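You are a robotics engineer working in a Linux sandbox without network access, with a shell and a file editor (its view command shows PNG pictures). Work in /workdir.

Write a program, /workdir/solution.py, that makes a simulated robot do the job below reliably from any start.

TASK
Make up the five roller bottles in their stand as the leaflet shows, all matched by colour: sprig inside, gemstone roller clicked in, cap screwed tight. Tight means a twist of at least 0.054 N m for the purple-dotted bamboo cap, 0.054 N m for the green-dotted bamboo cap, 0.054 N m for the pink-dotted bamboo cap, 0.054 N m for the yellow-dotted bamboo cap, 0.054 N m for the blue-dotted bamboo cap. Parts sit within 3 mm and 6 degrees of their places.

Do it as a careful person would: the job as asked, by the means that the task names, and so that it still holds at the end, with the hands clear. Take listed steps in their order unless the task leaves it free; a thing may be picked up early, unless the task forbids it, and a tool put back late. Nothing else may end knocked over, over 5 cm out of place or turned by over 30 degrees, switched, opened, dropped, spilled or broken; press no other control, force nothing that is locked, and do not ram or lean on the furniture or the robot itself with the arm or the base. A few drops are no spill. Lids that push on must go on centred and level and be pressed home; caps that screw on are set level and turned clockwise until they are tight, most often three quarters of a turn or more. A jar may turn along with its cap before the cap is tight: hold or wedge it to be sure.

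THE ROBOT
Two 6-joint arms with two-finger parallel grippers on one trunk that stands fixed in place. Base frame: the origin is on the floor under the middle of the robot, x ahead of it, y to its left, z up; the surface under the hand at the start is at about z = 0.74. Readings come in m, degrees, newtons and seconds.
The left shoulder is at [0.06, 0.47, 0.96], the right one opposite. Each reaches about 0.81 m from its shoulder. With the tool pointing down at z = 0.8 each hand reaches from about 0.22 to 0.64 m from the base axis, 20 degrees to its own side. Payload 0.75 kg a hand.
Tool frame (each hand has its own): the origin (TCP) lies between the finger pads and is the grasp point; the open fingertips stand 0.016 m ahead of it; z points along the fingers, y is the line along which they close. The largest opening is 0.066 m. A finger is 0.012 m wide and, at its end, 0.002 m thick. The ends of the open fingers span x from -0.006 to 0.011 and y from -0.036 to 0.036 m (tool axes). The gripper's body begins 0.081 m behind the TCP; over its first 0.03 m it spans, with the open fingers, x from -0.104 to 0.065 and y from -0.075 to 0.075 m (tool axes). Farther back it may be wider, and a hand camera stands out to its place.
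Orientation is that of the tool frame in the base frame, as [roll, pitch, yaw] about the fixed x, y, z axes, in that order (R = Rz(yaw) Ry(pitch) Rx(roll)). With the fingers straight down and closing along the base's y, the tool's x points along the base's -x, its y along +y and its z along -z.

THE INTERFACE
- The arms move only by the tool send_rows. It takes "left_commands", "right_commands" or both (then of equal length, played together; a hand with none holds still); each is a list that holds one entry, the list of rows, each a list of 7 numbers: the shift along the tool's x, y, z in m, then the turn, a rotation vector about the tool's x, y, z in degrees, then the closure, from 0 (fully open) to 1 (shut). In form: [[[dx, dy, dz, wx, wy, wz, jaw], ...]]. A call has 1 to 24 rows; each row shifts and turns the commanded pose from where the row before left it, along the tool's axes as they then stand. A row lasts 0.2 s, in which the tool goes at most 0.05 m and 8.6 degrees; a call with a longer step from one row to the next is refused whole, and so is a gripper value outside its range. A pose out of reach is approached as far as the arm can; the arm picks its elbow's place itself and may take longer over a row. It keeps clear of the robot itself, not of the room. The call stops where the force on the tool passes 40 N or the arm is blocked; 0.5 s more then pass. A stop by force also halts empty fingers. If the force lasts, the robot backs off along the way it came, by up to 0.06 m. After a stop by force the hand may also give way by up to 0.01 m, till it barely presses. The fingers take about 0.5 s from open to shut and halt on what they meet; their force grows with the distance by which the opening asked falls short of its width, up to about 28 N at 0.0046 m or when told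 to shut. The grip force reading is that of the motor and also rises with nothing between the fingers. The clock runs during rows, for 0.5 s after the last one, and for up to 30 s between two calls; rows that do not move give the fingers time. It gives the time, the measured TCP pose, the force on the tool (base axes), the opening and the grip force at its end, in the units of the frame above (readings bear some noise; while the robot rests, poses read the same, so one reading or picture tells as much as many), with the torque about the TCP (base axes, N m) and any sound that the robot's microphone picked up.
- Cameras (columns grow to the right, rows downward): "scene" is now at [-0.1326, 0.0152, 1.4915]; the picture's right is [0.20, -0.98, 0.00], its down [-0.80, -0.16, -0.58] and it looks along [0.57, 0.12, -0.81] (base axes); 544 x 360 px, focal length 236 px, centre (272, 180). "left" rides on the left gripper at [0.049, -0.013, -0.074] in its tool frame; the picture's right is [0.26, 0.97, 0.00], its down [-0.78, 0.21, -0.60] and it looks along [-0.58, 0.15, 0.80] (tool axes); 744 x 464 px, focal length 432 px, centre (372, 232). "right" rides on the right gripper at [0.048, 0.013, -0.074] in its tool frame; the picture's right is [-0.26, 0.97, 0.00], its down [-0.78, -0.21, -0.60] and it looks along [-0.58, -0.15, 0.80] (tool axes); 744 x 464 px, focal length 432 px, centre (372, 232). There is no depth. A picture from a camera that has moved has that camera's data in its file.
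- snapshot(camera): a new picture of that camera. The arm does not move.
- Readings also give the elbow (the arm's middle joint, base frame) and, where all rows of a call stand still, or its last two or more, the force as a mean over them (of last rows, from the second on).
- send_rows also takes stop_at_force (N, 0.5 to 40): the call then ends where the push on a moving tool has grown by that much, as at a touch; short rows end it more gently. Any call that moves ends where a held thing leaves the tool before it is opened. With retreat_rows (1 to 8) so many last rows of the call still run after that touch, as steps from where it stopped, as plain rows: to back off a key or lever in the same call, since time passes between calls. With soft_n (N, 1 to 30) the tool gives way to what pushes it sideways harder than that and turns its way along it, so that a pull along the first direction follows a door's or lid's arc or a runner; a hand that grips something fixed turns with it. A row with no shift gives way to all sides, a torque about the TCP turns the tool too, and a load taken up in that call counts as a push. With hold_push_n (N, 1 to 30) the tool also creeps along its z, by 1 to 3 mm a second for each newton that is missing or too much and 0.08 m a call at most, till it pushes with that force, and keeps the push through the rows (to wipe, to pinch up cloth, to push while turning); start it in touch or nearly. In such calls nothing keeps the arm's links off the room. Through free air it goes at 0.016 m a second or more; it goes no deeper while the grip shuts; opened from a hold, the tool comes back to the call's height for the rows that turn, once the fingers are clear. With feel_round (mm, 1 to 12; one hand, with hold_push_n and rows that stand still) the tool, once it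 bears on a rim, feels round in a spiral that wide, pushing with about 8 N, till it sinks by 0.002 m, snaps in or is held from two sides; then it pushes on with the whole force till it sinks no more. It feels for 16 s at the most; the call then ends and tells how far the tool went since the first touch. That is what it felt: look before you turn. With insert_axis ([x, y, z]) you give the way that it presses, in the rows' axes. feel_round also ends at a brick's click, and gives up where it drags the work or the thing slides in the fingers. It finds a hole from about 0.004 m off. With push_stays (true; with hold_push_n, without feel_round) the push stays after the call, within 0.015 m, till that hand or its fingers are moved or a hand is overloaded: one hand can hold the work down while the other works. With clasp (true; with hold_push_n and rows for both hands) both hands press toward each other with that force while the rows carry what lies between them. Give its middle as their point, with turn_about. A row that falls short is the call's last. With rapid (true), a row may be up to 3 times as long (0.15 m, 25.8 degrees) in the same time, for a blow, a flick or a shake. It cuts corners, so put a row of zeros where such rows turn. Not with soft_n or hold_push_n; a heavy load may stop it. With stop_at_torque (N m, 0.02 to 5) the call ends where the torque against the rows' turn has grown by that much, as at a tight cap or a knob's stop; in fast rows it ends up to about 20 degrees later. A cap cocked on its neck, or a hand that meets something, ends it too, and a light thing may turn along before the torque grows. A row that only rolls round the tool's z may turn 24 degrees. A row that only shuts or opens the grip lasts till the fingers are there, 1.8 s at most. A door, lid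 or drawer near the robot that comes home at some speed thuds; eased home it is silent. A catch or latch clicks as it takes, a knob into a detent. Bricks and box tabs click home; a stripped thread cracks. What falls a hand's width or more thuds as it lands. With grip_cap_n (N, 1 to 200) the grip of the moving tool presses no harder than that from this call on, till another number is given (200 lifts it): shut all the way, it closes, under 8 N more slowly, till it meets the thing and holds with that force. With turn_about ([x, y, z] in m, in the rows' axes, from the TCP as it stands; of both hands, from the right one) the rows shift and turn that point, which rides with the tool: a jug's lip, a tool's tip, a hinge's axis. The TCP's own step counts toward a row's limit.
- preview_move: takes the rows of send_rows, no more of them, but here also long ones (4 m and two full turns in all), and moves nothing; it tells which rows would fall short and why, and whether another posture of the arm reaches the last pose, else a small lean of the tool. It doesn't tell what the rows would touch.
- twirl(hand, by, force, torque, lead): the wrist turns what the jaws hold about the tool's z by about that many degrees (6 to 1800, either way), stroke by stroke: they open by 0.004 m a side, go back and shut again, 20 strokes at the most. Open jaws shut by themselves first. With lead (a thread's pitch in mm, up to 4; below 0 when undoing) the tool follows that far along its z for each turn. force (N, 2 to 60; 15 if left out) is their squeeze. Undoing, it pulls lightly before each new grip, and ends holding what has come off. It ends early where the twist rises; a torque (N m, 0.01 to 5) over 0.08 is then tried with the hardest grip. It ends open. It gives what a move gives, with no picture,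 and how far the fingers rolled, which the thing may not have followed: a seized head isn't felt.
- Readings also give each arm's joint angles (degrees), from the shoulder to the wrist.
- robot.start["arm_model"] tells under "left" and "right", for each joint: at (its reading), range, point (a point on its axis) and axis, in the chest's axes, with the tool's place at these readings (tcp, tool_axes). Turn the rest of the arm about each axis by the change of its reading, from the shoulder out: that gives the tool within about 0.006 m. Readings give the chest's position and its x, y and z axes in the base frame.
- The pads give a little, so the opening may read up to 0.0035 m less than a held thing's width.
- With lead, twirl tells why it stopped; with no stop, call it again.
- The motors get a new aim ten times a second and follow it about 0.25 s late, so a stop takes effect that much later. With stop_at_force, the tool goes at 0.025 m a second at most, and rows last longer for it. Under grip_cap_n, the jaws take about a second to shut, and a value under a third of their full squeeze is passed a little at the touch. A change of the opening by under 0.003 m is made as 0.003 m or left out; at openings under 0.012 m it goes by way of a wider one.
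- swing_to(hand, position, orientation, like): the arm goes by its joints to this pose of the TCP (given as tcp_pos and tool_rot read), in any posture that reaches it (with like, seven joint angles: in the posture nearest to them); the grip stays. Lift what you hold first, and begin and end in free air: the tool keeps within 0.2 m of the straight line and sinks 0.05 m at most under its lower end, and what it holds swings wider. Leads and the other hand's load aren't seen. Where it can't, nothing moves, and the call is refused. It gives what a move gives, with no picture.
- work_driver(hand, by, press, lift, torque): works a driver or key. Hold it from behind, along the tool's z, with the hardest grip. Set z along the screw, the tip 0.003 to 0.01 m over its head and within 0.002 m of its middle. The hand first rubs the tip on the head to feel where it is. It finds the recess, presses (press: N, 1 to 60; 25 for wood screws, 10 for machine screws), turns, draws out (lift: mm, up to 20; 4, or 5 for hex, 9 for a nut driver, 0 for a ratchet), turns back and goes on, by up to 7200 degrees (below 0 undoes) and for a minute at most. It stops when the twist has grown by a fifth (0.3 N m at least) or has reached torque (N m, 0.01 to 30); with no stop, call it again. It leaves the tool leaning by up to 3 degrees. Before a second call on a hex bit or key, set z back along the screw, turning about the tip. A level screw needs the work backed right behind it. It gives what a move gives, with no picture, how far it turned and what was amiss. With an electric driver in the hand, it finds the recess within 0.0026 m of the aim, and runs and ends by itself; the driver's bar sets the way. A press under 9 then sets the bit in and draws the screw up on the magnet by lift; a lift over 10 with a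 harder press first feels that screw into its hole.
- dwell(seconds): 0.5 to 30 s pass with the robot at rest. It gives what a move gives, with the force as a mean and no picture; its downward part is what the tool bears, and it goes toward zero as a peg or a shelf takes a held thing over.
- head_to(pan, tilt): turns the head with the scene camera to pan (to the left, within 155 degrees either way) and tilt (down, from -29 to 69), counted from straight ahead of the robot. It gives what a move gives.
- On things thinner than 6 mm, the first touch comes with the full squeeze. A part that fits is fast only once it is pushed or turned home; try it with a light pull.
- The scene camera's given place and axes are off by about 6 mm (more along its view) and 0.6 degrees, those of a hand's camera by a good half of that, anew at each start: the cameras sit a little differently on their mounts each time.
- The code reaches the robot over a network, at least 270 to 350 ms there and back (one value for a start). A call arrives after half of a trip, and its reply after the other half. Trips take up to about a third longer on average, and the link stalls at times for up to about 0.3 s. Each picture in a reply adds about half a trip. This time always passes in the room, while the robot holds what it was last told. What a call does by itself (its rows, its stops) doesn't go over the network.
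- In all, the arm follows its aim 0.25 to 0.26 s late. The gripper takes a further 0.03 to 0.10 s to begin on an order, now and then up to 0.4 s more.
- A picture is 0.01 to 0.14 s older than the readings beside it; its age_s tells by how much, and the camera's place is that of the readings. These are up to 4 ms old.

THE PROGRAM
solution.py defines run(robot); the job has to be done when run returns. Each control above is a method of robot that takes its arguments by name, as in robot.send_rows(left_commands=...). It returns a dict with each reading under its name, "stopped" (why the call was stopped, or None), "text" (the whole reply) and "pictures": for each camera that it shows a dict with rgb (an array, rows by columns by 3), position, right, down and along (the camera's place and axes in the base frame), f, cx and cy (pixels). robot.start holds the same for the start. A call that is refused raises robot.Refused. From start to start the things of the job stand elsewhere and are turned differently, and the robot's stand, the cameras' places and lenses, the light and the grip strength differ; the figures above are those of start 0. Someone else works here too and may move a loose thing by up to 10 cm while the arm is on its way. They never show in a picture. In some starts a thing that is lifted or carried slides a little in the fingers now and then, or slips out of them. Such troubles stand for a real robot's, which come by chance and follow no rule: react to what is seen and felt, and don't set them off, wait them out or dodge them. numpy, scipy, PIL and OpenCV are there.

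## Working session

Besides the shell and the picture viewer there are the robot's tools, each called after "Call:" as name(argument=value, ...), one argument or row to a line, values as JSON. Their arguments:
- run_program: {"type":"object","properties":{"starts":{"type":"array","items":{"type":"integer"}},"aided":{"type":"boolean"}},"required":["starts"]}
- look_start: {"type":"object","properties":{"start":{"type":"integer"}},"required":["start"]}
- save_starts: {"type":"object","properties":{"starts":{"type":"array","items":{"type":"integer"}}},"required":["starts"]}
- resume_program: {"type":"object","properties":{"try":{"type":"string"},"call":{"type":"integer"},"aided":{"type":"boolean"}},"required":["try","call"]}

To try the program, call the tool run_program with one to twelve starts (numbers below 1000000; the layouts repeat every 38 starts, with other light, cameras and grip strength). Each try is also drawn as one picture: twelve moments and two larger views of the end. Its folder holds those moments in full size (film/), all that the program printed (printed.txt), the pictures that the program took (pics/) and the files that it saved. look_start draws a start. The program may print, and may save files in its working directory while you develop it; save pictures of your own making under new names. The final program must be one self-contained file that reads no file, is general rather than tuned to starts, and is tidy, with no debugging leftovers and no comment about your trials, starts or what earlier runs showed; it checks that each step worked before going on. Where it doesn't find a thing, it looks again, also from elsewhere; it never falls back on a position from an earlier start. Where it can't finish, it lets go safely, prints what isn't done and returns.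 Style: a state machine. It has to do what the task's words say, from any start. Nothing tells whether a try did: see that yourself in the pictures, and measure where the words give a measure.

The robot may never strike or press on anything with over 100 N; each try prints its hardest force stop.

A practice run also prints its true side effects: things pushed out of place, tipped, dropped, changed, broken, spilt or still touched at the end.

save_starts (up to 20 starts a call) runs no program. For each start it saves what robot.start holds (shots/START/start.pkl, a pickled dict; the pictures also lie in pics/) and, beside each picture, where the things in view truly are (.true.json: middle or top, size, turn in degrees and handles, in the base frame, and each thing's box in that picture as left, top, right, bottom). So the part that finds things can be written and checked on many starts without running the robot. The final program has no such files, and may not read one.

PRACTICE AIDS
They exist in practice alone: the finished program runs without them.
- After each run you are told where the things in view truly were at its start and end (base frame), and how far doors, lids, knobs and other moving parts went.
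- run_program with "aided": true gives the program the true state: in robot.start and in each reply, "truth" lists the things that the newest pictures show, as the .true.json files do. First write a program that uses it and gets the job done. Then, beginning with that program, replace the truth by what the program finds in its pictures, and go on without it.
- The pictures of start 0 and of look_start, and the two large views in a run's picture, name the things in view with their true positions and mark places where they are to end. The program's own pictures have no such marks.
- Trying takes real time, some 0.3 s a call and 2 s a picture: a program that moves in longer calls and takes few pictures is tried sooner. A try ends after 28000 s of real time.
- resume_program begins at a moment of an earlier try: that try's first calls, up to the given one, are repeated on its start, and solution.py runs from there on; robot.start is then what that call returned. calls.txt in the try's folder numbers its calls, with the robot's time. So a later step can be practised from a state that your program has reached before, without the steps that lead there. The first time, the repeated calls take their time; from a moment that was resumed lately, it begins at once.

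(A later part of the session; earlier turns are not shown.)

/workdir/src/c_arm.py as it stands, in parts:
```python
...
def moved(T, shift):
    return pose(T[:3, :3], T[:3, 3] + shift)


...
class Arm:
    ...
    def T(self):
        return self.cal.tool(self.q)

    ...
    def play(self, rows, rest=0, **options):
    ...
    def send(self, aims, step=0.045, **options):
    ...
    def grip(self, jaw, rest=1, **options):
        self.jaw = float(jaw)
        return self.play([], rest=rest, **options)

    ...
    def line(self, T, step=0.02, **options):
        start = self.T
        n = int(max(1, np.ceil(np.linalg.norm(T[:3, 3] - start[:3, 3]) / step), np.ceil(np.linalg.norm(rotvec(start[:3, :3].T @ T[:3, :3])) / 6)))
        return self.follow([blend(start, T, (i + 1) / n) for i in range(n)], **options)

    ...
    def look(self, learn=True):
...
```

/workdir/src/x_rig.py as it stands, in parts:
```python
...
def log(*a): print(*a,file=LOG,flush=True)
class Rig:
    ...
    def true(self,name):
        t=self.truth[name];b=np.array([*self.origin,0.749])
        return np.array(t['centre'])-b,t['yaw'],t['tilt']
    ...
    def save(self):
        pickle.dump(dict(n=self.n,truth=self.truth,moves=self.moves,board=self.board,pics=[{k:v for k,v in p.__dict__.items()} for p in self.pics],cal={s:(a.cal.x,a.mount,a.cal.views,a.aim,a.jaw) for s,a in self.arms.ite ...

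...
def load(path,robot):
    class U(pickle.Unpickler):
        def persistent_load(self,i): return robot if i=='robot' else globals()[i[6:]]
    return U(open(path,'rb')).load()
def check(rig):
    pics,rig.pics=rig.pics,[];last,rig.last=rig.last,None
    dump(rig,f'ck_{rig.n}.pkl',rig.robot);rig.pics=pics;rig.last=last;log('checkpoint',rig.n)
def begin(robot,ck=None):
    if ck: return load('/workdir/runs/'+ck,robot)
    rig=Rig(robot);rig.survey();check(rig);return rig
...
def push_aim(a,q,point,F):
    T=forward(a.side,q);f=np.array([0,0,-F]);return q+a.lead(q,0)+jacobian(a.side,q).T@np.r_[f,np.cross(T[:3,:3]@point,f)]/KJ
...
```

```bash
cd /workdir && cat src/x_rig.py src/x14.py dev.py mock.py t26.py two.sh
```

```text
import pickle,time
np.set_printoptions(precision=2,suppress=True,linewidth=190)
LOG=open('log.txt','w')
def log(*a): print(*a,file=LOG,flush=True)
class Rig:
    def __init__(self,robot,state=None):
        self.robot=robot;self.n=0;self.truth={};self.moves=[];self.pics=[]
        self.arms={s:Arm(self,s) for s in('left','right')}
        self.take(robot.start)
    def take(self,r):
        for t in r.get('truth') or []: self.truth[t['name']]=t
    def call(self,name,**k):
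        r=getattr(self.robot,name)(**k);self.n+=1;self.take(r);self.last=r
        if 'clock' in r:
            for a in self.arms.values(): a.read(r)
        if r.get('stopped'): log(self.n,'STOP',r['stopped'])
        if name!='snapshot':
            for l in r.get('text','').split('\n'):
                if l.strip() and not l.startswith(('left','right','clock','chest','head pan','truth')) and not r.get('stopped'): log(self.n,'TEXT',l[:300])
        return r
    def park_q(self,side): return np.array([25.,-25,110,0,75,0])
    def park(self,side): self.arms[side].swing(self.park_q(side))
    def view(self,arm,target,heading,tilt,dist,roll=0):
        """tool pose whose camera looks at target"""
        Rc=rot_z(heading)@rot_y(180-tilt)@rot_z(roll)@np.array([[0,-1,0],[1,0,0],[0,0,1.]])
        return pose(Rc,np.asarray(target)-Rc[:,2]*dist)@inverse(arm.cal.mount)
    def survey(self):
        for s in self.arms: self.park(s)
        self.call('head_to',pan=0,tilt=50)
        self.scene=Picture(self.call('snapshot',camera='scene')['pictures']['scene'])
        self.board,sc=find_board(self.scene);log('board',self.board[:3,3],sc)
        for s,a in self.arms.items(): a.cal=Calibration(s,self.board,a.mount)
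        for s,a in self.arms.items():
            m=-MIRROR[s]
            for x,y,head,tilt,dist,roll in [(0.0,0.1,0,25,.33,0),(0.0,0.25,10,20,.33,-20),(0.1,0.3,30,30,.33,0),(0.1,0.12,-20,30,.31,30),(-0.08,0.0,0,15,.3,60),(-0.08,0.15,0,10,.28,-90),(-0.08,0.3,20,10,.3,90),(0.0,0.2,0,-5,.24,150),(-0.03,0.1,-50,40,.26,0),(-0.03,0.2,50,35,.26,-40)]:
                tgt=np.array([x,y*m,0]);az=np.degrees(np.arctan2(*(tgt-a.cal.shoulder)[1::-1]))
                for k in range(8):
                    T=self.view(a,tgt,az+m*head*(1-k/8),tilt+4*k,dist,m*roll)
                    if T[2,3]<0.14: T[2,3]=0.14
                    try: q=a.joints(T,np.array([0,0,90,0,60,0]))
                    except Trouble: continue
                    if q[2]>25 and q[4]>10: break
                else: log('no view');continue
                self.go(a,q);p=a.look();self.pics.append(p)
                log(self.n,s,'view',q.round(0),T[:3,3],len(a.cal.views),'lag',a.q-a.aim)
            log(s,a.cal.x,a.cal.errors,a.cal.doubt);self.go(a,self.park_q(s))
    def go(self,a,q):
        q0=a.q
        try: a.swing(q)
        except self.robot.Refused as e:
            log('swing refused',q0,q,e);n=int(abs(q-q0).max()/6)+1;lead=a.lead(q,np.sign(q-q0))
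            a.send([q0+(q-q0)*i/n+lead for i in range(1,n+1)]);log('  by rows',a.q)
    def true(self,name):
        t=self.truth[name];b=np.array([*self.origin,0.749])
        return np.array(t['centre'])-b,t['yaw'],t['tilt']
    @property
    def origin(self):
        p=self.board[:3,3];return np.round((p[:2]-[0.425,-0.015])/0.05)*0.05+[0.425,-0.015]
    def save(self):
        pickle.dump(dict(n=self.n,truth=self.truth,moves=self.moves,board=self.board,pics=[{k:v for k,v in p.__dict__.items()} for p in self.pics],cal={s:(a.cal.x,a.mount,a.cal.views,a.aim,a.jaw) for s,a in self.arms.items()}),open('state.pkl','wb'))

import io
def dump(obj,path,robot):
    class P(pickle.Pickler):
        def persistent_id(self,o):
            if o is robot: return 'robot'
            if isinstance(o,type) and globals().get(o.__name__) is o and o.__module__==Rig.__module__: return 'class:'+o.__name__
    with open(path,'wb') as f: P(f).dump(obj)
def load(path,robot):
    class U(pickle.Unpickler):
        def persistent_load(self,i): return robot if i=='robot' else globals()[i[6:]]
    return U(open(path,'rb')).load()
def check(rig):
    pics,rig.pics=rig.pics,[];last,rig.last=rig.last,None
    dump(rig,f'ck_{rig.n}.pkl',rig.robot);rig.pics=pics;rig.last=last;log('checkpoint',rig.n)
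def begin(robot,ck=None):
    if ck: return load('/workdir/runs/'+ck,robot)
    rig=Rig(robot);rig.survey();check(rig);return rig
def grasp_pose(point,heading,lean,roll=0,at=(0.003,0,0.006)):
    Rm=tool_axes(heading,lean,roll);return pose(Rm,np.asarray(point)-Rm@np.array(at))
def azimuth(arm,p): return np.degrees(np.arctan2(*(np.asarray(p)-arm.cal.shoulder)[1::-1]))
NEAR=np.array([0,0,90,0,60,0])
def over(rig,a,T,h=0.08):
    X=moved(T,[0,0,max(h,0.17-T[2,3])]);rig.go(a,a.joints(X,NEAR))
def shot(rig,a,tag=''):
    p=a.look(False);p.tag=tag;rig.pics.append(p);cv2.imwrite(f'{rig.n:03d}_{tag}.png',p.rgb[::-1,::-1,::-1]);return p
def watch(rig,a,target,heading,tilt=65,dist=0.14):
    for d in (0,0.03,0.06,0.1):
        T=rig.view(a,np.asarray(target),heading,tilt,dist+d)
        try: rig.go(a,a.joints(moved(T,[0,0,max(0,0.15-T[2,3])]),NEAR));a.line(T);break
        except (rig.robot.Refused,Trouble) as e: log('watch',e)
    log('watch',T[:3,3],a.q)
def tr(rig,*names):
    for n in names:
        for k in rig.truth:
            if k.startswith(n): c,y,t=rig.true(k);log('  true',k,c*1000,y,t)
def st(a,tag,pt=np.zeros(3)): log(a.rig.n,tag,apply(a.T,pt)*1000,'F',a.force,'w %.1f'%(a.width*1000),a.squeeze)
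def away(rig,a):
    a.line(moved(a.T,[0,0,max(0.03,0.17-a.T[2,3])]));rig.go(a,rig.park_q(a.side))

KJ=np.array([1.35,4.6,4.0,0.55,1.45,0.17])
def push_aim(a,q,point,F):
    T=forward(a.side,q);f=np.array([0,0,-F]);return q+a.lead(q,0)+jacobian(a.side,q).T@np.r_[f,np.cross(T[:3,:3]@point,f)]/KJ
def hv(d): return np.array([np.cos(np.radians(d)),np.sin(np.radians(d)),0])
def pick(rig,a,G,jaw,cap=15,tol=0.0006):
    a.grip(jaw);over(rig,a,G);a.line(moved(G,[0,0,0.03]));a.line(moved(G,[0,0,0.005]),0.01)
    a.place(np.zeros(3),G[:3,3],0.0005,tol,12);log('pick miss',(a.T[:3,3]-G[:3,3])*1000,'q',a.q);assert np.linalg.norm(a.T[:3,3]-G[:3,3])<0.004 or 'mk' in os.getcwd()
    a.grip(1,4,grip_cap_n=cap);st(a,'grip')
import os
VIEWS=[(0.0,0.1,0,25,.33,0),(0.0,0.25,10,20,.33,-20),(0.1,0.3,30,30,.33,0),(0.1,0.12,-20,30,.31,30),(-0.08,0.0,0,15,.3,60),(-0.1,0.15,0,10,.28,-90),
       (-0.08,0.33,20,10,.3,90),(0.0,0.2,0,-5,.24,150),(0.05,0.36,20,20,.3,-60),(0.15,0.2,0,25,.3,-10),(-0.03,0.1,-50,40,.26,0),(-0.03,0.2,50,35,.26,-40)]
def run(robot):
    rig=Rig(robot);P=[]
    for s in rig.arms: rig.park(s)
    rig.call('head_to',pan=0,tilt=50)
    scene=Picture(rig.call('snapshot',camera='scene')['pictures']['scene']);ns=rig.n
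    rig.board,sc=find_board(scene);log('board',rig.board[:3,3],sc)
    for s,a in rig.arms.items(): a.cal=Calibration(s,rig.board,a.mount)
    for s,a in rig.arms.items():
        m=-MIRROR[s]
        for x,y,head,tilt,dist,roll in VIEWS:
            tgt=np.array([x,y*m,0]);az=np.degrees(np.arctan2(*(tgt-a.cal.shoulder)[1::-1]))
            for k in range(8):
                T=rig.view(a,tgt,az+m*head*(1-k/8),tilt+4*k,dist,m*roll)
                if T[2,3]<0.15: T[2,3]=0.15
                try: q=a.joints(T,np.array([0,0,90,0,60,0]))
                except Trouble: continue
                if q[2]>30 and q[4]>10 and abs(q[5])<165: break
            else: log('no view');continue
            rig.go(a,q);p=a.look();p.n=rig.n;p.rgb=None;P.append(p)
            log(rig.n,s,'view',q.round(0),T[:3,3],len(a.cal.views))
        log(s,a.cal.x,a.cal.errors,a.cal.doubt);rig.go(a,rig.park_q(s))
    for p in P: p.tool=rig.arms[p.side].cal.tool(p.q);p.T=p.tool@rig.arms[p.side].cal.mount
    scene.rgb=None;scene.n=ns
    pickle.dump(dict(truth=rig.truth,board=rig.board,origin=rig.origin,scene=scene.__dict__,pics=[p.__dict__ for p in P],cal={s:(a.cal.x,a.mount,a.cal.views,a.cal.errors) for s,a in rig.arms.items()}),open('survey.pkl','wb'));check(rig)
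import pickle,cv2,numpy as np,glob,json,sys,os,time
for _f in ('a_kin','b_board','c_arm','d_shape','e_see','f_plan'):
    if os.path.exists(f'/workdir/src/{_f}.py'): exec(compile(open(f'/workdir/src/{_f}.py').read(),_f,'exec'))
from mont import mont
np.set_printoptions(precision=2,suppress=True,linewidth=200)
def mk(d):
    p=Picture.__new__(Picture);p.__dict__.update(d);return p
def pics_of(path):
    s=pickle.load(open(path,'rb'));return s,[mk(d) for d in s['pics']]
def survey(n):
    d=sorted(os.path.dirname(f) for f in glob.glob(f'/workdir/runs/*_start{n}/survey.pkl'))[-1];s,ps=pics_of(d+'/survey.pkl')
    fs=[f for f in sorted(glob.glob(d+'/pics/*.png')) if '000_' not in f and 'scene' not in f]
    for p,f in zip(ps,fs): assert p.side in f;p.rgb=cv2.imread(f)[:,:,::-1].copy()
    o=np.array([*s['origin'],0.749]);s['true']={k:(np.array(t['centre'])-o,t['yaw'],t['tilt'],t['size']) for k,t in s['truth'].items()}
    return s,ps
def top(p,z=0.0,px=0.001,lo=(-0.22,-0.5),hi=(0.28,0.5)):
    a,b=np.meshgrid(np.arange(hi[0],lo[0],-px),np.arange(hi[1],lo[1],-px),indexing='ij');uv=p.project(np.stack([a,b,0*a+z],-1))
    return sample(p.rgb,uv),p.within(uv)
def ortho(p,c,half=0.03,px=0.0002):
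    a,b=np.meshgrid(np.arange(half,-half,-px),np.arange(half,-half,-px),indexing='ij')
    im=sample(p.rgb,p.project(np.stack([c[0]+a,c[1]+b,0*a+c[2]],-1)))[:,:,::-1].copy()
    n=im.shape[0]//2;cv2.drawMarker(im,(n,n),(0,0,255),cv2.MARKER_CROSS,8,1);return im
NAMES=dict(purple=('lavender','amethyst','purple'),green=('rosemary','jade','green'),pink=('heather','rose q','pink'),yellow=('goldenrod','citrine','yellow'),blue=('cornflower','lapis','blue-d'))
def true_things(s):
    out=[]
    for k,(c,yaw,tilt,size) in s['true'].items():
        col=[c_ for c_ in NAMES if k.startswith(NAMES[c_])]
        if not col: continue
        kind=BOTTLE if 'bottle' in k else SPRIG if 'sprig' in k else CAP if 'cap' in k else ROLLER
        t=Thing(kind,col[0],c,rot_z(yaw-90)@rot_y(tilt)@UP);t.yaw=yaw;t.tilt=tilt;out.append(t)
    return out
def prep(ps):
    for p in ps: p.hidden=hidden_by_fingers(p)
    return ps
def overlay(p,t,size=150,reach=0.006):
    pa=Patch(p,t,reach,0.0002,0.0014);im=pa.rgb[:,:,::-1].copy();c=pa.draw(t,t.points())
    for k in range(c.shape[2]):
        cs,_=cv2.findContours((c[...,k]>0.5).astype(np.uint8),cv2.RETR_LIST,cv2.CHAIN_APPROX_NONE)
        for q in cs:
            for u,v in q[::4,0]: im[v,u]=[(0,0,255),(0,255,0),(255,255,0)][k]
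    return cv2.resize(im,None,fx=size/max(im.shape),fy=size/max(im.shape),interpolation=cv2.INTER_AREA) if size else im
import sys,pickle,json,runpy,numpy as np
sys.path.insert(0,'src')
from a_kin import *
class Mock:
    class Refused(Exception): pass
    def __init__(s,n):
        s.start=pickle.load(open(f'/workdir/shots/{n}/start.pkl','rb'))
        s.start['truth']=json.load(open(f'/workdir/shots/{n}/pics/000_scene.true.json'))['things']
        s.T={h:pose(Rotation.from_euler('xyz',s.start[h+'_tool_rot'],degrees=True).as_matrix(),s.start[h+'_tcp_pos']) for h in('left','right')}
        s.n=0;s.q={h:np.delete(s.start[h+'_joint angles'],2) for h in s.T};s.X={h:inverse(s.T[h])@pose(np.array([p['right'],p['down'],p['along']]).T,p['position']) for h,p in s.start['pictures'].items() if h in s.T}
    def rep(s):
        r=dict(s.start);r['pictures']={}
        for h,T in s.T.items():
            r[h+'_tcp_pos']=list(T[:3,3]);r[h+'_tool_rot']=list(Rotation.from_matrix(T[:3,:3]).as_euler('xyz',degrees=True))
            r[h+'_joint angles']=list(np.insert(min(joints_for(h,T),key=lambda q:abs(q-s.q[h]).max()),2,0));s.q[h]=np.delete(r[h+'_joint angles'],2)
        s.n+=1
        return r
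    def send_rows(s,**k):
        for h in s.T:
            if k.get(h+'_commands'):
                rows=k[h+'_commands'][0];assert 1<=len(rows)<=24
                for r in rows:
                    assert np.linalg.norm(r[:3])<=0.05 and (np.linalg.norm(r[3:6])<=8.6 or np.linalg.norm(r[3:5])<1e-6 and abs(r[5])<=24)
                    s.T[h]=s.T[h]@pose(from_rotvec(r[3:6]),r[:3])
                    if not joints_for(h,s.T[h]): print('OUT OF REACH',h,s.T[h][:3,3])
        return s.rep()
    def swing_to(s,hand,position,orientation,like=None):
        s.T[hand]=pose(Rotation.from_euler('xyz',orientation,degrees=True).as_matrix(),position)
        if like: s.q[hand]=np.delete(like,2)
        return s.rep()
    def pic(s,c):
        p=dict(s.start['pictures'][c])
        if c in s.T:
            C=s.T[c]@s.X[c];p.update(right=C[:3,0],down=C[:3,1],along=C[:3,2],position=C[:3,3],rgb=p['rgb']*0+30)
        return p
    def snapshot(s,camera): return {'pictures':{camera:s.pic(camera)},'text':'','truth':s.start['truth'],'stopped':None}
    def __getattr__(s,n): return lambda **k:s.rep()
if __name__=='__main__':
    import os;os.makedirs('/tmp/mk',exist_ok=True);m=Mock(int(sys.argv[1]));os.chdir('/tmp/mk')
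    runpy.run_path('/workdir/solution.py')['run'](m);print('calls',m.n)
from dev import *
W=((-0.21,-0.41),(0.23,0.43))
class A: pass
def setup(n):
    f=f'/tmp/w{n}.pkl';s,ps=survey(n);prep(ps);w=World();arms=[]
    for side,c in s['cal'].items():
        a=A();a.side=side;a.cal=Calibration(side,s['board'],c[1]);a.cal.use(c[0]);arms.append(a)
    w.stand=find_stand(ps,W);w.leaflet=find_leaflet(ps);T=true_things(s)
    if not os.path.exists(f):
        L=[]
        for kind in (BOTTLE,SPRIG):
            L+=[search(kind,c,ps,W if kind is BOTTLE else((-0.11,0.1),(-0.04,0.32)),3)[0][0] for c in COLOURS]
        for kind in (ROLLER,CAP): L+=[t for t,m in search(kind,None,ps,W,14)[:5]]
        for t in L: t.colour=min((u for u in T if u.kind is t.kind),key=lambda u:np.linalg.norm(u.centre-t.centre)).colour
        pickle.dump([(t.kind.name,t.colour,t.centre,t.axis) for t in L],open(f,'wb'))
    w.loose=[Thing(globals()[k.upper()],*r) for k,*r in pickle.load(open(f,'rb'))]
    return s,w,arms
def d(h): return '%s%s%d/%d'%(h.arm.side[0],'E' if h.grasp.ends else '',h.grasp.lean,h.grasp.roll//180)
for n in map(int,sys.argv[1:]):
    s,w,arms=setup(n);print('==',n,s['origin'],'leaflet',w.leaflet and (w.leaflet[0][:2,3].round(3).tolist(),round(bearing(w.leaflet[0][:3,0])),round(float(w.leaflet[1]),3)))
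    for kind in (BOTTLE,SPRIG,ROLLER,CAP):
        t0=time.time();out=[]
        key=lambda t:-min(np.linalg.norm(w.seat(kind,t.colour).centre-a.cal.shoulder) for a in (arms[:1] if kind is BOTTLE else arms))
        for t in sorted([t for t in w.loose if t.kind is kind],key=key):
            o=t.colour[:3]+':'
            for k in range(4):
                p=Planner(w,arms,t).plan()
                if p is None: o+='NONE';break
                o+='%s(%.0f)'%(d(p.pick),p.cost)
                if p.final: break
                t.centre,t.axis=p.goal.centre,p.goal.axis;o+='>'
            out.append(o);w.loose.remove(t);w.made[kind.name,t.colour]=w.seat(kind,t.colour).carried(inverse(w.stand))
        print('  ',kind.name,' '.join(out),'%.0fs'%(time.time()-t0))
#!/bin/bash
s=$1;shift;a=("$@");h=$(( (${#a[@]}+1)/2 ));export OMP_NUM_THREADS=1 OPENBLAS_NUM_THREADS=1
python $s ${a[@]:0:$h} >/tmp/a.txt 2>&1 & python $s ${a[@]:$h} >/tmp/b.txt 2>&1; wait; cat /tmp/a.txt /tmp/b.txt
```

```bash
cd /workdir && for f in x7 x8 x9 x10 x11 x12 x13; do echo "## $f"; cat src/$f.py; done; ls runs | tail -30
```

```text
## x7
def run(robot):
    rig=begin(robot,'010_start1/ck_58.pkl');L,R=rig.arms['left'],rig.arms['right'];D=[]
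    def rec(tag): D.append(dict(tag=tag,q=R.q.copy(),aim=R.aim.copy(),F=R.force.copy(),M=R.torque.copy(),T=R.T))
    Z=np.zeros(3);rng=np.random.default_rng(0)
    try:
        T=pose(tool_axes(45,20),[0.045,0,0.1]);rig.go(R,R.joints(moved(T,[0,0,0.05])));R.line(T);R.grip(1,3)
        for i in range(8):
            g=T[:3,3]+rng.normal(size=3)*[.003,.003,0];R.glide(g+[0,0,0.02]-R.T[:3,3]);R.glide(g-R.T[:3,3]);o=f'{(g-R.T[:3,3])*1000}'
            for k in range(8):
                if R.place(Z,g,tries=1): break
                o+=f' {(g-R.T[:3,3])*1000}'
            p=R.T[:3,3];R.glide([0,0,-0.004],step=0.002);log(o,' down',(R.T[:3,3]-p)*1000)
        T=pose(tool_axes(50,0),[-0.04,-0.04,0.07]);R.line(moved(T,[0,0,.05]));R.line(T);R.glide([0,0,-0.045]);R.place(Z,np.array([-0.04,-0.04,0.021]));log(R.q)
        for k in range(8): R.shift([[0,0,-0.002]],rest=3);rec('down');log(R.T[:3,3]*1000,R.force)
        a0=R.aim.copy();rig.pics.append(R.look(False))
        for j,amp in ((4,2.5),(3,4),(0,1.5),(2,1.2)):
            for u in (0.5,1,0.5,0,-0.5,-1,-0.5,0):
                R.send([a0+np.eye(6)[j]*amp*u],rest=3);rec('j%d'%(j+1))
                if j==4 and abs(u)==1: rig.pics.append(R.look(False))
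        R.line(T);R.grip(0,3)
    finally: pickle.dump(D,open('D.pkl','wb'));rig.save()
## x8
def run(robot):
    rig=begin(robot,'010_start1/ck_58.pkl');L,R=rig.arms['left'],rig.arms['right']
    q0=np.array([45,38,62,0,50,0.]);rig.go(R,q0)
    def sweep(name,rows,n,js):
        v=[]
        for i in range(n):
            b=R.q.copy();rig.call('send_rows',right_commands=[[[float(x) for x in row] for row in rows]]);v.append(R.q-b)
        for j in js: log(name,'j%d'%(j+1),' '.join('%d'%round(x[j]*100) for x in v))
    W=lambda a,n:[[0,0,0,0,0,a,0],[0,0,0,0,0,-a,0]]*n
    rig.call('send_rows',right_commands=[[[0,0.005,0,0,0,2,0]]])
    sweep('y .3mm wig1.4x2',[[0,0.0003,0,0,0,0,0]]+W(1.4,2),14,[0,3,5])
    sweep('y 1mm wig1.4x2',[[0,0.001,0,0,0,0,0]]+W(1.4,2),10,[0,3,5])
    sweep('y 1mm wig3x1',[[0,0.001,0,0,0,0,0]]+W(3,1),10,[0,3,5])
    sweep('z 1mm wig1.4x2',[[0,0,0.001,0,0,0,0]]+W(1.4,2),20,[1,2,4])
    sweep('z 1mm',[[0,0,0.001,0,0,0,0]]+W(0,2),12,[1,2,4])
    sweep('wy .1 wig',[[0,0,0,0,0.1,0,0]]+W(1.4,2),16,[1,2,4])
## x9
def run(robot):
    rig=begin(robot,'010_start1/ck_58.pkl');L,R=rig.arms['left'],rig.arms['right']
    try:
        hole=np.array([0.045,0,0.028]);b=rig.true('heather roller bottle')[0];b[2]=0
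        G=grasp_pose(b+[0,0,0.06],azimuth(L,b)-20,25);L.grip(0.35);over(rig,L,G);L.line(moved(G,[0,0,0.06]));shot(rig,L,'above')
        L.line(moved(G,[0,0,0.008]),0.01);L.place(np.zeros(3),G[:3,3]);st(L,'at');shot(rig,L,'at')
        L.grip(1,4,grip_cap_n=15);st(L,'grip');foot=apply(inverse(L.T),b);axis=L.T[:3,:3].T@UP;log('foot',foot*1000);foot[1]=0;shot(rig,L,'held');tr(rig,'heather roller')
        L.line(moved(L.T,[0,0,0.11]));shot(rig,L,'lifted');tr(rig,'heather roller');log(apply(L.T,foot+axis*0.044)*1000)
        Rm=tool_axes(azimuth(L,hole),25);P=pose(Rm,hole-Rm@foot);L.line(moved(P,[0,0,0.09]),0.03);L.line(moved(P,[0,0,0.015]));L.glide([0,0,-0.005])
        watch(rig,R,hole+[0,0,0.04],65,72,0.21)
        L.place(foot,hole+[0,0,0.003],0.0004,0.0015);st(L,'hover',foot);shot(rig,L,'hoverL');shot(rig,R,'hoverR');tr(rig,'heather roller')
        for k in range(9):
            d=hole-apply(L.T,foot);L.glide(np.r_[d[:2]*0.5,-0.004],free=False,rest=2);st(L,'down',foot)
            if L.force[2]>6: break
        shot(rig,R,'inR');tr(rig,'heather roller','roller bottle stand')
        L.grip(0.4,3);L.line(moved(L.T,[0,0,0.08]));shot(rig,R,'relR');tr(rig,'heather roller','roller bottle stand');check(rig)
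        s=np.array([-0.075,0.208,0.056]);G=grasp_pose(s,-60,25,at=(0.004,0,0.011));L.grip(0.7);over(rig,L,G);L.line(moved(G,[0,0,0.03]));shot(rig,L,'sprig')
        L.line(moved(G,[0,0,0.005]),0.01);L.place(np.zeros(3),G[:3,3]);L.grip(1,4,grip_cap_n=5);st(L,'grip');shot(rig,L,'sprigheld')
        foot=apply(inverse(L.T),s*[1,1,0]);foot[1]=0;L.line(moved(L.T,[0,0,0.11]));shot(rig,L,'sprigup');tr(rig,'heather sprig')
        top=rig.true('heather roller bottle')[0]+[0,0,0.044];P=pose(Rm,top-Rm@foot);L.line(moved(P,[0,0,0.02]),0.03);L.place(foot,top+[0,0,0.004],0.0007,0.002);shot(rig,R,'sprigR');shot(rig,L,'sprigL')
        L.glide([0,0,-0.045]);st(L,'in',foot);shot(rig,R,'sprigin');L.grip(0.75,3);st(L,'open');L.line(moved(L.T,[0,0,0.05]));shot(rig,R,'sprigdone');shot(rig,L,'neck');tr(rig,'heather');log(rig.last.keys())
        away(rig,L);check(rig)
    finally: rig.save()
## x10
def run(robot):
    rig=begin(robot,'016_start1/ck_130.pkl');L,R=rig.arms['left'],rig.arms['right']
    try:
        top=np.array([0.045,0,0.094]);c=np.array([-0.106,-0.1,0.007]);d=hv(170)
        R.line(moved(R.T,[0,0,0.05]));at=np.array([0.004,0,0.012])
        pick(rig,R,grasp_pose(c+d*0.004,-10,0,at=at),0.62);H=R.T;shot(rig,R,'held0');R.line(moved(R.T,[0,0,0.06]))
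        c2=np.array([-0.03,-0.05,0.007]);M=pose(rot_z(90),c2-rot_z(90)@c);X=M@H;R.line(moved(X,[0,0,0.05]));R.line(moved(X,[0,0,0.006]));R.place(np.zeros(3),X[:3,3]+[0,0,0.0005],0.001,0.0007)
        M=R.T@inverse(H);c=apply(M,c);d=M[:3,:3]@d;log('put',c*1000,d);R.grip(0.62,3);R.line(moved(R.T,[0,0,0.03]));shot(rig,R,'put');tr(rig,'rose q');c[2]=0.007;R.line(moved(R.T,[0,0,0.08]))
        at=np.array([0.004,0,0.013]);pick(rig,R,grasp_pose(c+d*0.004,np.degrees(np.arctan2(-d[1],-d[0])),52,at=at),0.62);shot(rig,R,'held');tr(rig,'rose q')
        foot=apply(inverse(R.T),c-d*0.011);foot[1]=0;log('foot',foot*1000)
        R.line(moved(R.T,[0,0,0.14]));shot(rig,R,'up');tr(rig,'rose q');check(rig)
        Rm=tool_axes(azimuth(R,top)-22,38,180);P=pose(Rm,top-Rm@foot);over(rig,R,P,0.06);R.line(moved(P,[0,0,0.012]))
        log(R.q);watch(rig,L,top,-55,75,0.22)
        R.place(foot,top+[0,0,0.003],0.0004,0.0015);st(R,'hover',foot);shot(rig,R,'hoverR');shot(rig,L,'hoverL');tr(rig,'rose q','heather r');rig.foot=foot;check(rig);assert R.width>0.008
        for k in range(5):
            R.glide([0,0,-0.003],free=False,rest=2);st(R,'down',foot)
            if R.force[2]>3: break
        shot(rig,L,'inL');tr(rig,'rose q','heather r');q0=R.q.copy()
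        for F in (3,6,9,12,15,18,21,25,29):
            r=R.send([push_aim(R,q0,foot,F)],rest=3);st(R,'press %d'%F,foot)
            if r['stopped']: break
        shot(rig,L,'pressL');tr(rig,'rose q','heather r','roller bottle stand')
        R.send([push_aim(R,R.q,foot,0)],rest=2);R.grip(0.6,3);R.line(moved(R.T,[0,0,0.03]));shot(rig,L,'relL');shot(rig,R,'relR');tr(rig,'rose q','heather r','roller bottle stand');check(rig)
    finally: rig.save()
## x11
def run(robot):
    rig=begin(robot,'010_start1/ck_58.pkl');L,R=rig.arms['left'],rig.arms['right'];D=[]
    rig.go(R,np.array([55,5,100,0,60,0.]));A=forward('right',R.aim)
    for lean,head,roll in [(0,60,0),(0,0,0),(0,90,0),(0,180,0),(0,-90,0),(20,0,0),(35,0,0),(45,0,0),(55,0,0),(45,45,0),(55,45,0),(55,90,0),(30,0,170),(30,0,90),(30,0,-90),(70,45,0),(80,20,0)]:
        for x in (0.22,0.25,0.28,0.32,0.36):
            T=pose(tool_axes(head,lean,roll),[x,-0.1,0.93]);M=inverse(A)@T
            rows=[[*M[:3,3],*rotvec(M[:3,:3]),0]]+[[*(T[:3,:3].T@[0,0,-0.008]),0,0,0,0]]*23
            try: r=robot.preview_move(right_commands=[[[float(v) for v in w] for w in rows]]);t=r['text']
            except robot.Refused as e: t='REF '+str(e)
            D.append((lean,head,roll,x,t))
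    log(r.keys());pickle.dump(D,open('D.pkl','wb'))
## x12
def run(robot):
    rig=begin(robot,'021_start1/ck_202.pkl');L,R=rig.arms['left'],rig.arms['right']
    names=('pink-d','heather r','rose q')
    try:
        top=np.array([0.045,0,0.094]);c=np.array([-0.036,-0.264,0.0115]);d=hv(-140)
        R.line(moved(R.T,[0,0,0.06]));at=np.array([0.003,0,0.007])
        pick(rig,R,grasp_pose(c,40,0,at=at),0.4);H=R.T;shot(rig,R,'held0');R.line(moved(R.T,[0,0,0.06]))
        c2=np.array([-0.03,-0.05,0.0115]);M=pose(rot_z(40),c2-rot_z(40)@c);X=M@H;R.line(moved(X,[0,0,0.06]));R.line(moved(X,[0,0,0.006]));R.place(np.zeros(3),X[:3,3]+[0,0,0.0005],0.001,0.0007)
        M=R.T@inverse(H);c=apply(M,c);d=M[:3,:3]@d;log('put',c*1000,d);R.grip(0.4,3);R.line(moved(R.T,[0,0,0.03]));shot(rig,R,'put');tr(rig,'pink-d');c=rig.true('pink-dotted bamboo cap')[0];c[2]=0.0115;R.line(moved(R.T,[0,0,0.08]))
        at=np.array([0.003,0,0.008]);pick(rig,R,grasp_pose(c+d*0.005,np.degrees(np.arctan2(-d[1],-d[0])),52,at=at),0.4);shot(rig,R,'held');tr(rig,'pink-d')
        foot=apply(inverse(R.T),c-d*0.015);foot[1]=0;log('foot',foot*1000)
        R.line(moved(R.T,[0,0,0.14]))
        Rm=tool_axes(azimuth(R,top)-22,38,180);P=pose(Rm,top-Rm@foot);over(rig,R,P,0.06);R.line(moved(P,[0,0,0.022]))
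        R.place(foot,top+[0,0,0.017],0.0005,0.0015);st(R,'hover',foot);shot(rig,R,'hoverR');shot(rig,L,'hoverL');tr(rig,*names);rig.foot=foot;check(rig)
        for k in range(12):
            e=top-apply(R.T,foot);R.glide(np.r_[e[:2]*0.4,-0.0035],free=False,rest=2);st(R,'down',foot)
            if R.force[2]>3: break
        shot(rig,L,'inL');tr(rig,*names);q0=R.q.copy()
        for F in (3,6):
            r=R.send([push_aim(R,q0,foot,F)],rest=3);st(R,'press %d'%F,foot)
        shot(rig,L,'pressL');tr(rig,*names);check(rig)
        R.send([push_aim(R,R.q,foot,0)],rest=2);R.grip(0.4,3);R.line(moved(R.T,[0,0,0.04]));shot(rig,L,'relL');tr(rig,*names);check(rig)
        at=np.array([0,0,0.005]);c=rig.true('pink-dotted bamboo cap')[0];pick(rig,R,grasp_pose(c+[0,0,0.005],135,0,at=at),0.4,20);shot(rig,L,'regrip');tr(rig,*names);check(rig)
        pt=at;q0=R.q.copy();R.send([push_aim(R,q0,pt,4)],rest=2)
        for k in range(10):
            r=R.play([[0,0,0,0,0,12.,1]]*2,rest=2);st(R,'turn %d'%(24*k+24));log('   M',R.torque,'q6 %.1f'%R.q[5]);R.look(False);tr(rig,'pink-d','heather r')
        shot(rig,L,'end')
    finally: rig.save()
## x13
def run(robot):
    rig=begin(robot,'022_start1/ck_277.pkl');L,R=rig.arms['left'],rig.arms['right']
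    pt=np.array([0,0,0.005])
    def rel():
        R.look(False);c=rig.true('pink-dotted bamboo cap');b=rig.true('heather roller bottle');return 'capz %.0f cap %d bottle %d rel %d'%(c[0][2]*1000,c[1],b[1],(-277-(c[1]-b[1]))%360)
    try:
        q0=R.q.copy()
        for F in (10,10,20,30):
            R.grip(1,3,grip_cap_n=200);q0[5]=R.q[5];R.send([push_aim(R,q0,pt,F)],rest=2);R.send([push_aim(R,q0,pt,F)],rest=2)
            for k in range(8):
                M=[]
                for i in range(3): r=R.play([[0,0,0,0,0,10.,1]]);M.append(R.torque[2])
                log(F,'p',(R.T[:3,3]*1000).round(1),'F',R.force.round(1),'M',np.array(M),rel())
            R.aim[5]+=240;q0[5]=R.q[5];R.send([push_aim(R,q0,pt,0)],rest=1);R.grip(0.4,3);R.play([[0,0,0,0,0,-20.,0.4]]*12);R.aim[5]-=240
        M=[]
        for i in range(12): r=R.play([[0,0,0,0,0,10.,0.4]]);M.append(R.torque[2])
        log('free',np.array(M));log(rel())
    finally: rig.save()
006_start33
007_start1
008_start1
009_start1
010_start1
011_start1
012_start1
013_start1
014_start1
015_start1
016_start1
017_start1
018_start1
019_start1
020_start1
021_start1
022_start1
023_start1
024_start0
024_start1
024_start10
024_start11
024_start2
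024_start3
024_start4
024_start5
024_start6
024_start7
024_start8
024_start9
```

View /workdir/start0/pics/000_scene.png

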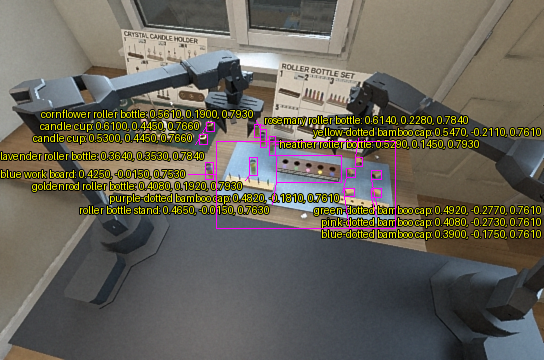

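```bash
cd /workdir && cut -c1-170 runs/023_start1/log.txt | head -50; cut -c1-150 runs/022_start1/log.txt | tail -75 | grep -v "true" | head -50
```

```text
10 p [ 46.3   2.1 114.4] F [1.  1.8 7.6] M [ 0.02  0.02 -0.01] capz 102 cap 167 bottle 112 rel 28
10 p [ 46.    1.6 114.1] F [0.2 0.1 8.5] M [ 0.02  0.02 -0.01] capz 101 cap 137 bottle 111 rel 57
10 p [ 45.3   1.1 114. ] F [-2.7 -3.7  3.8] M [ 0.04 -0.01  0.  ] capz 101 cap 107 bottle 109 rel 85
10 p [ 45.5   2.  113.8] F [-2.7 -3.   4.7] M [ 0.07 -0.01  0.03] capz 101 cap 77 bottle 108 rel 114
10 p [ 45.5   2.4 113.5] F [1.  2.  7.9] M [0.05 0.01 0.05] capz 101 cap 47 bottle 105 rel 141
10 p [ 45.6   2.9 113.6] F [0.4 2.3 7.1] M [0.02 0.02 0.07] capz 101 cap 18 bottle 103 rel 168
10 p [ 45.8   2.6 113.2] F [2.1 3.  8.9] M [ 0.02 -0.02  0.03] capz 100 cap -13 bottle 102 rel 198
10 p [ 45.9   0.9 112.9] F [-2.5 -3.5  4.4] M [0.04 0.03 0.03] capz 100 cap -42 bottle 101 rel 226
10 p [ 46.7   0.7 115.9] F [0.9 1.1 9.9] M [-0.03  0.02  0.05] capz 100 cap -72 bottle 99 rel 254
10 p [ 46.9   1.1 115.4] F [ 2.2  3.4 12.1] M [0.   0.   0.09] capz 100 cap -101 bottle 97 rel 281
10 p [ 46.6   1.2 115. ] F [0.1 1.1 8.8] M [ 0.03 -0.01  0.04] capz 99 cap -131 bottle 96 rel 310
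10 p [ 46.2   1.6 114.8] F [ 1.5  2.  10.7] M [-0.01  0.01  0.05] capz 99 cap -161 bottle 95 rel 339
10 p [ 45.7   1.7 114.4] F [0.2 1.2 6.6] M [0.01 0.01 0.  ] capz 99 cap 169 bottle 94 rel 8
10 p [ 45.8   2.6 114.2] F [ 3.   3.2 11. ] M [-0.02 -0.01  0.03] capz 99 cap 140 bottle 92 rel 35
10 p [ 46.1   2.2 114. ] F [1.9 3.3 9.8] M [ 0.04 -0.01  0.05] capz 98 cap 110 bottle 90 rel 63
10 p [ 46.    0.4 113.7] F [-1.8 -0.7  3.9] M [0.   0.05 0.  ] capz 98 cap 80 bottle 88 rel 91
20 p [ 46.   -0.7 109.8] F [-1.2 -1.2 13.6] M [-0.04  0.   -0.02] capz 98 cap 59 bottle 90 rel 114
20 p [ 46.   -0.6 109.2] F [ 2.7  2.7 16.1] M [0.01 0.04 0.  ] capz 98 cap 30 bottle 89 rel 142
20 p [ 45.2  -0.2 108.5] F [ 1.   2.2 16.6] M [0.03 0.04 0.06] capz 97 cap 1 bottle 86 rel 168
20 p [ 45.3   0.9 107.8] F [ 3.6  2.4 16.7] M [0.1  0.03 0.08] capz 97 cap -28 bottle 67 rel 178
20 p [ 44.7   0.8 107.4] F [ 0.8  2.  12.4] M [0.08 0.07 0.13] capz 97 cap -57 bottle 39 rel 179
20 p [ 45.1   1.5 107.6] F [-1.4 -1.8 11.1] M [0.06 0.1  0.09] capz 97 cap -87 bottle 9 rel 179
20 p [ 45.5  -0.3 106.8] F [-1.1 -1.8 12.3] M [0.09 0.08 0.06] capz 97 cap -117 bottle -21 rel 179
20 p [ 45.5  -1.  106.6] F [-1.3 -2.1 10.7] M [0.1  0.14 0.01] capz 97 cap -147 bottle -51 rel 179
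30 p [45.6 -2.2 97.8] F [ 3.4  4.8 16.3] M [0.14 0.06 0.09] capz 97 cap -176 bottle -80 rel 179
30 p [45.5 -5.3 94.7] F [ 2.4  4.9 16.5] M [0.06 0.08 0.14] capz 98 cap 156 bottle -108 rel 179
30 p [43.  -3.8 94.4] F [ 1.3  2.6 15.4] M [0.1  0.07 0.18] capz 98 cap 126 bottle -138 rel 179
30 p [40.2 -1.7 94.1] F [-1.6 -0.4 14.2] M [0.12 0.13 0.14] capz 98 cap 97 bottle -167 rel 179
30 p [38.3  1.3 94. ] F [ 1.8  3.9 12.5] M [0.14 0.15 0.17] capz 98 cap 68 bottle 164 rel 179
30 p [41.8 -0.4 93.9] F [ 2.1  2.9 12.4] M [0.25 0.15 0.11] capz 97 cap 35 bottle 131 rel 179
30 p [43.3 -0.9 93.8] F [ 4.9  5.7 13.6] M [0.1  0.05 0.12] capz 97 cap 4 bottle 100 rel 179
30 p [44.6 -2.6 93.6] F [ 4.7  5.6 14.8] M [0.15 0.09 0.13] capz 98 cap -27 bottle 70 rel 180
free [ 0.03  0.02  0.01 -0.01 -0.02  0.02  0.03  0.01  0.    0.    0.02  0.05]
capz 97 cap -26 bottle 70 rel 179
foot [-8.93  0.   23.28]
swing refused [ 43.69  13.2  120.69 -86.68 -29.09  63.  ] [  57.59   25.17   88.45  -27.96   33.46 -134.64] it found no way there; nothing moved
  by rows [  57.81   25.06   88.5   -27.39   33.52 -135.21]
250 hover [ 45.66   0.09 112.71] F [-0.7 -0.9 -0.6] w 22.1 13.2
checkpoint 252
253 down [ 46.25   0.66 108.99] F [0.29 0.21 0.77] w 22.1 12.2
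254 down [ 44.87   1.12 104.55] F [0.01 0.06 1.47] w 22.1 13.3
255 down [ 44.58   1.79 102.13] F [0.21 0.17 1.2 ] w 22.1 12.9
256 down [45.32  1.1  98.34] F [-0.22  0.02  1.34] w 22.1 12.9
257 down [45.55  1.17 94.06] F [0.   0.06 1.23] w 22.1 13.3
258 down [45.46  0.92 89.65] F [0.3  0.11 1.16] w 22.1 12.4
259 down [46.12  0.78 87.33] F [-0.07  0.09  2.76] w 22.1 13.2
260 down [46.93  1.7  87.23] F [-2.51 -3.77  4.41] w 22.1 12.9
262 press 3 [46.62  1.68 87.27] F [-0.26 -1.6   3.52] w 22.1 12.6
263 press 6 [46.49  1.42 87.05] F [0.92 1.48 6.15] w 22.1 12.6
checkpoint 264
checkpoint 268
pick miss [-0.36  0.18  0.41] q [ 51.45  55.51  37.9    2.04  85.8  -85.69]
276 grip [ 46.13   1.5  115.12] F [-2.85 -3.56  0.08] w 22.4 19.1
checkpoint 277
279 turn 24 [ 47.02   2.11 116.73] F [0.2  0.18 0.08] w 22.4 19.1
   M [-0.05  0.06 -0.03] q6 -61.9
281 turn 48 [ 46.91   1.79 113.95] F [2.14 3.19 4.35] w 22.4 19.1
   M [-0.06  0.05  0.03] q6 -37.8
283 turn 72 [ 46.53   1.4  114.85] F [-0.85 -0.43 -0.07] w 22.4 19.0
   M [-0.02  0.01  0.03] q6 -13.7
285 turn 96 [ 46.82   1.89 113.95] F [0.62 1.   2.6 ] w 22.4 18.9
   M [-0.02 -0.04  0.07] q6 10.0
287 turn 120 [ 46.04   1.2  113.76] F [2.36 3.03 4.29] w 22.4 18.8
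   M [-0.09  0.08  0.  ] q6 34.1
289 turn 144 [ 45.34   1.58 113.56] F [0.35 0.65 1.29] w 22.4 19.2
   M [ 0.03 -0.08 -0.01] q6 58.1
291 turn 168 [ 45.54   2.08 113.54] F [3.06 4.39 2.43] w 22.4 19.0
   M [-0.01  0.06  0.02] q6 82.1
293 turn 192 [ 45.71   2.09 118.24] F [-3.73 -4.07 -0.91] w 22.4 18.7
   M [ 0.13 -0.01 -0.03] q6 106.3
295 turn 216 [ 46.01   2.17 113.73] F [ 0.34  1.17 -0.27] w 22.4 18.9
   M [-0.02  0.   -0.01] q6 130.1
297 turn 240 [ 46.43   2.48 113.63] F [0.86 1.62 2.83] w 22.4 19.2
   M [-0.14  0.11 -0.01] q6 154.2
```

```bash
cd /workdir && python - <<'E'
import json
for t in json.load(open('shots/1/pics/000_scene.true.json'))['things'][:4]: print(t)
E
cat runs/023_start1/printed.txt | tail -20 | cut -c1-250; ls runs/023_start1
```

```text
{'name': 'lavender roller bottle', 'centre': [0.362, 0.292, 0.793], 'size': [0.023, 0.023, 0.088], 'yaw': -107.0, 'tilt': 0, 'foot_top_z': [0.749, 0.837], 'box': [180, 180, 193, 195]}
{'name': 'lavender sprig', 'centre': [0.3, 0.229, 0.78], 'size': [0.007, 0.007, 0.062], 'yaw': -90.0, 'tilt': 0, 'foot_top_z': [0.749, 0.811]}
{'name': 'rosemary roller bottle', 'centre': [0.484, 0.263, 0.793], 'size': [0.023, 0.023, 0.088], 'yaw': -27.0, 'tilt': 0, 'foot_top_z': [0.749, 0.837], 'box': [192, 155, 203, 168]}
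{'name': 'heather roller bottle', 'centre': [0.512, 0.149, 0.793], 'size': [0.023, 0.023, 0.088], 'yaw': 118.0, 'tilt': 0, 'foot_top_z': [0.749, 0.837], 'box': [221, 148, 230, 162]}
calls.txt
film
film.png
log.txt
pics
printed.txt
solution.py
state.pkl
```

```bash
cd /workdir && cat > src/x15.py <<'E'
def run(robot):
    rig=begin(robot,'022_start1/ck_277.pkl');L,R=rig.arms['left'],rig.arms['right']
    pt=np.array([0,0,0.005])
    def rel():
        R.look(False);c=rig.true('pink-dotted bamboo cap');b=rig.true('heather roller bottle');return 'capz %.0f cap %d bottle %d tilt %d rel %d'%(c[0][2]*1000,c[1],b[1],b[2],(-277-(c[1]-b[1]))%360)
    def back(d):
        R.aim[5]+=d;q0[5]=R.q[5];R.send([push_aim(R,q0,pt,0)],rest=1);R.grip(0.4,3);n=int(np.ceil((R.q[5]+140)/20));R.play([[0,0,0,0,0,-20.,0.4]]*n);R.aim[5]-=20*n;R.grip(1,3,grip_cap_n=200)
    def push(F):
        q0[5]=R.q[5];R.send([push_aim(R,q0,pt,F)],rest=2)
    try:
        q0=R.q.copy();R.grip(1,3,grip_cap_n=200)
        for i in range(2):
            push(9);r=R.play([[0,0,0,0,0,20.,1]]*12,stop_at_torque=0.08);log('run',R.q[5],R.force,rel());back(240)
        push(9);R.play([[0,0,0,0,0,10.,1]]*3);R.aim[5]+=30;log(rel());check(rig)
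        for Fs in ((3,5,7),(9,11,13)):
            for F in Fs:
                push(F);M=[];Fz=[]
                for i in range(14): r=R.play([[0,0,0,0,0,5.,1]]);M.append(R.torque[2]);Fz.append(R.force)
                R.aim[5]+=70;log(F,'p',(R.T[:3,3]*1000).round(1),'F',np.mean(Fz,0).round(1),'M %.3f'%np.mean(M[4:]),np.array(M),rel())
            back(0)
        for lim in (0.04,0.06,0.08,0.1):
            push(11);a=R.q[5];r=R.play([[0,0,0,0,0,4.,1]]*15,stop_at_torque=lim);log('lim',lim,'turned',R.q[5]-a,R.torque,rel());R.aim[5]=R.q[5];push(0)
        R.grip(0.4,3);M=[]
        for i in range(20): r=R.play([[0,0,0,0,0,2.,0.4]]);M.append(R.torque[2])
        log('free',np.mean(M),np.std(M));R.line(moved(R.T,[0,0,0.05]))
    finally: rig.save()
E
cat src/a_kin.py src/b_board.py src/c_arm.py src/x_rig.py src/x15.py > solution.py
```

```text
(no output)
```

Call:
resume_program(
  try="runs/022_start1",
  call=277,
  aided=true,
)

```text
start 1: the program ran to its end; ended at 560 s after 160 calls; force stops 0; side effects: none; picture: runs/025_start1/film.png
truly, at the start (base frame, m): lavender roller bottle middle [0.362, 0.292, 0.793], turned -107.0 degrees; lavender sprig middle [0.3, 0.229, 0.78], turned -90.0 degrees; rosemary roller bottle middle [0.484, 0.263, 0.793], turned -27.0 degrees; heather roller bottle middle [0.512, 0.149, 0.793], turned 118.0 degrees; heather sprig middle [0.3, 0.193, 0.78], turned -90.0 degrees; goldenrod roller bottle middle [0.354, 0.139, 0.793], turned -102.0 degrees; goldenrod sprig middle [0.3, 0.265, 0.78], turned -90.0 degrees; cornflower roller bottle middle [0.484, 0.219, 0.793], turned 97.0 degrees; amethyst roller ball middle [0.554, -0.202, 0.747], turned -60.0 degrees; purple-dotted bamboo cap middle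 [0.509, -0.189, 0.76], turned 44.0 degrees; jade roller ball middle [0.423, -0.32, 0.756], turned -34.0 degrees; green-dotted bamboo cap middle [0.443, -0.28, 0.761], turned -109.0 degrees; pink-dotted bamboo cap middle [0.339, -0.28, 0.761], turned -48.0 degrees; citrine roller ball middle [0.291, -0.389, 0.747], turned -141.0 degrees; yellow-dotted bamboo cap middle [0.434, -0.223, 0.761], turned 74.0 degrees; lapis roller ball middle [0.473, -0.33, 0.756], turned -50.0 degrees
truly, at the end (base frame, m): lavender roller bottle middle [0.362, 0.292, 0.793], turned -107.0 degrees; rosemary roller bottle middle [0.484, 0.263, 0.793], turned -27.0 degrees; rosemary sprig middle [0.3, 0.121, 0.78], turned -90.0 degrees; heather roller bottle middle [0.42, -0.013, 0.799], turned 40.0 degrees; heather sprig middle [0.421, -0.012, 0.79], turned -110.0 degrees; cornflower roller bottle middle [0.484, 0.219, 0.793], turned 97.0 degrees; purple-dotted bamboo cap middle [0.509, -0.189, 0.76], turned 40.0 degrees; green-dotted bamboo cap middle [0.443, -0.279, 0.761], turned -109.0 degrees; pink-dotted bamboo cap middle [0.42, -0.013, 0.847], turned -54.0 degrees; yellow-dotted bamboo cap middle [0.434, -0.223, 0.761], turned 74.0 degrees; blue-dotted bamboo cap middle [0.384, -0.163, 0.761], turned -171.0 degrees; roller bottle stand middle [0.414, -0.012, 0.763], turned -90.0 degrees; blue work board middle [0.375, -0.015, 0.753], turned -90.0 degrees; roller bottle leaflet middle [0.681, 0.046, 0.873], turned -88.0 degrees
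```

```bash
cd /workdir && cut -c1-230 runs/025_start1/log.txt
```

```text
run 154.21455719482907 [2.7 4.3 9.4] capz 100 cap -43 bottle 103 tilt 2 rel 229
run 94.21658916835194 [1.  1.4 4.4] capz 98 cap 77 bottle 89 tilt 2 rel 95
capz 98 cap 49 bottle 90 tilt 1 rel 124
checkpoint 295
307 STOP stopped in row 1 (right hand): the held thing left the tool; the commanded pose is now the measured one
3 p [ 53.6  -3.  120.9] F [ 0.5 -0.5  4.6] M 0.017 [ 0.05  0.    0.07  0.04  0.01  0.05  0.05  0.03  0.    0.05  0.02 -0.01  0.   -0.03] capz 98 cap 28 bottle 75 tilt 7 rel 130
5 p [ 49.   -8.8 110.7] F [-1.1 -1.7  1.1] M 0.004 [ 0.02 -0.01 -0.01  0.02  0.01  0.    0.01  0.01 -0.04  0.01  0.01 -0.01  0.    0.04] capz 98 cap 33 bottle 75 tilt 8 rel 125
7 p [ 52.1 -11.5 105.9] F [-0.2 -1.6  1.6] M 0.024 [ 0.04  0.02 -0.01 -0.02 -0.01  0.03 -0.02  0.02  0.02  0.07 -0.01  0.03  0.06  0.05] capz 98 cap 33 bottle 76 tilt 8 rel 126
9 p [ 51.4  -6.9 111.7] F [ 0.3 -0.7  1.4] M 0.006 [-0.02  0.02  0.01 -0.02 -0.01  0.01  0.01  0.    0.01 -0.02  0.02  0.04  0.    0.  ] capz 99 cap 24 bottle 76 tilt 10 rel 135
11 p [ 46.3  -7.4 106. ] F [ 0.  -1.2  1.5] M 0.003 [ 0.02 -0.02 -0.01 -0.01 -0.03  0.01 -0.03  0.01  0.    0.05  0.04  0.   -0.03  0.01] capz 98 cap 9 bottle 75 tilt 9 rel 149
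13 p [ 50.9  -9.6 106.5] F [-1.1 -2.5  1.8] M 0.024 [-0.01 -0.01  0.04  0.01 -0.01  0.03  0.08 -0.02  0.04  0.01  0.05  0.02  0.    0.04] capz 98 cap 11 bottle 76 tilt 8 rel 148
401 STOP stopped in row 8 (right hand): the torque grew by the amount asked; the commanded pose is now the measured one
lim 0.04 turned 26.844239043926052 [-0.09  0.11  0.01] capz 98 cap 2 bottle 78 tilt 2 rel 159
405 STOP stopped in row 4 (right hand): the torque grew by the amount asked; the commanded pose is now the measured one
lim 0.06 turned 12.714987282091982 [ 0.12  0.   -0.03] capz 98 cap -10 bottle 71 tilt 1 rel 164
409 STOP stopped in row 3 (right hand): the torque grew by the amount asked; the commanded pose is now the measured one
lim 0.08 turned 8.398631251989997 [0.09 0.03 0.  ] capz 98 cap -17 bottle 70 tilt 1 rel 170
413 STOP stopped in row 11 (right hand): the torque grew by the amount asked; the commanded pose is now the measured one
lim 0.1 turned 38.82053118372929 [ 0.09 -0.04 -0.04] capz 98 cap -54 bottle 40 tilt 1 rel 177
free 0.007999999999999998 0.016
```

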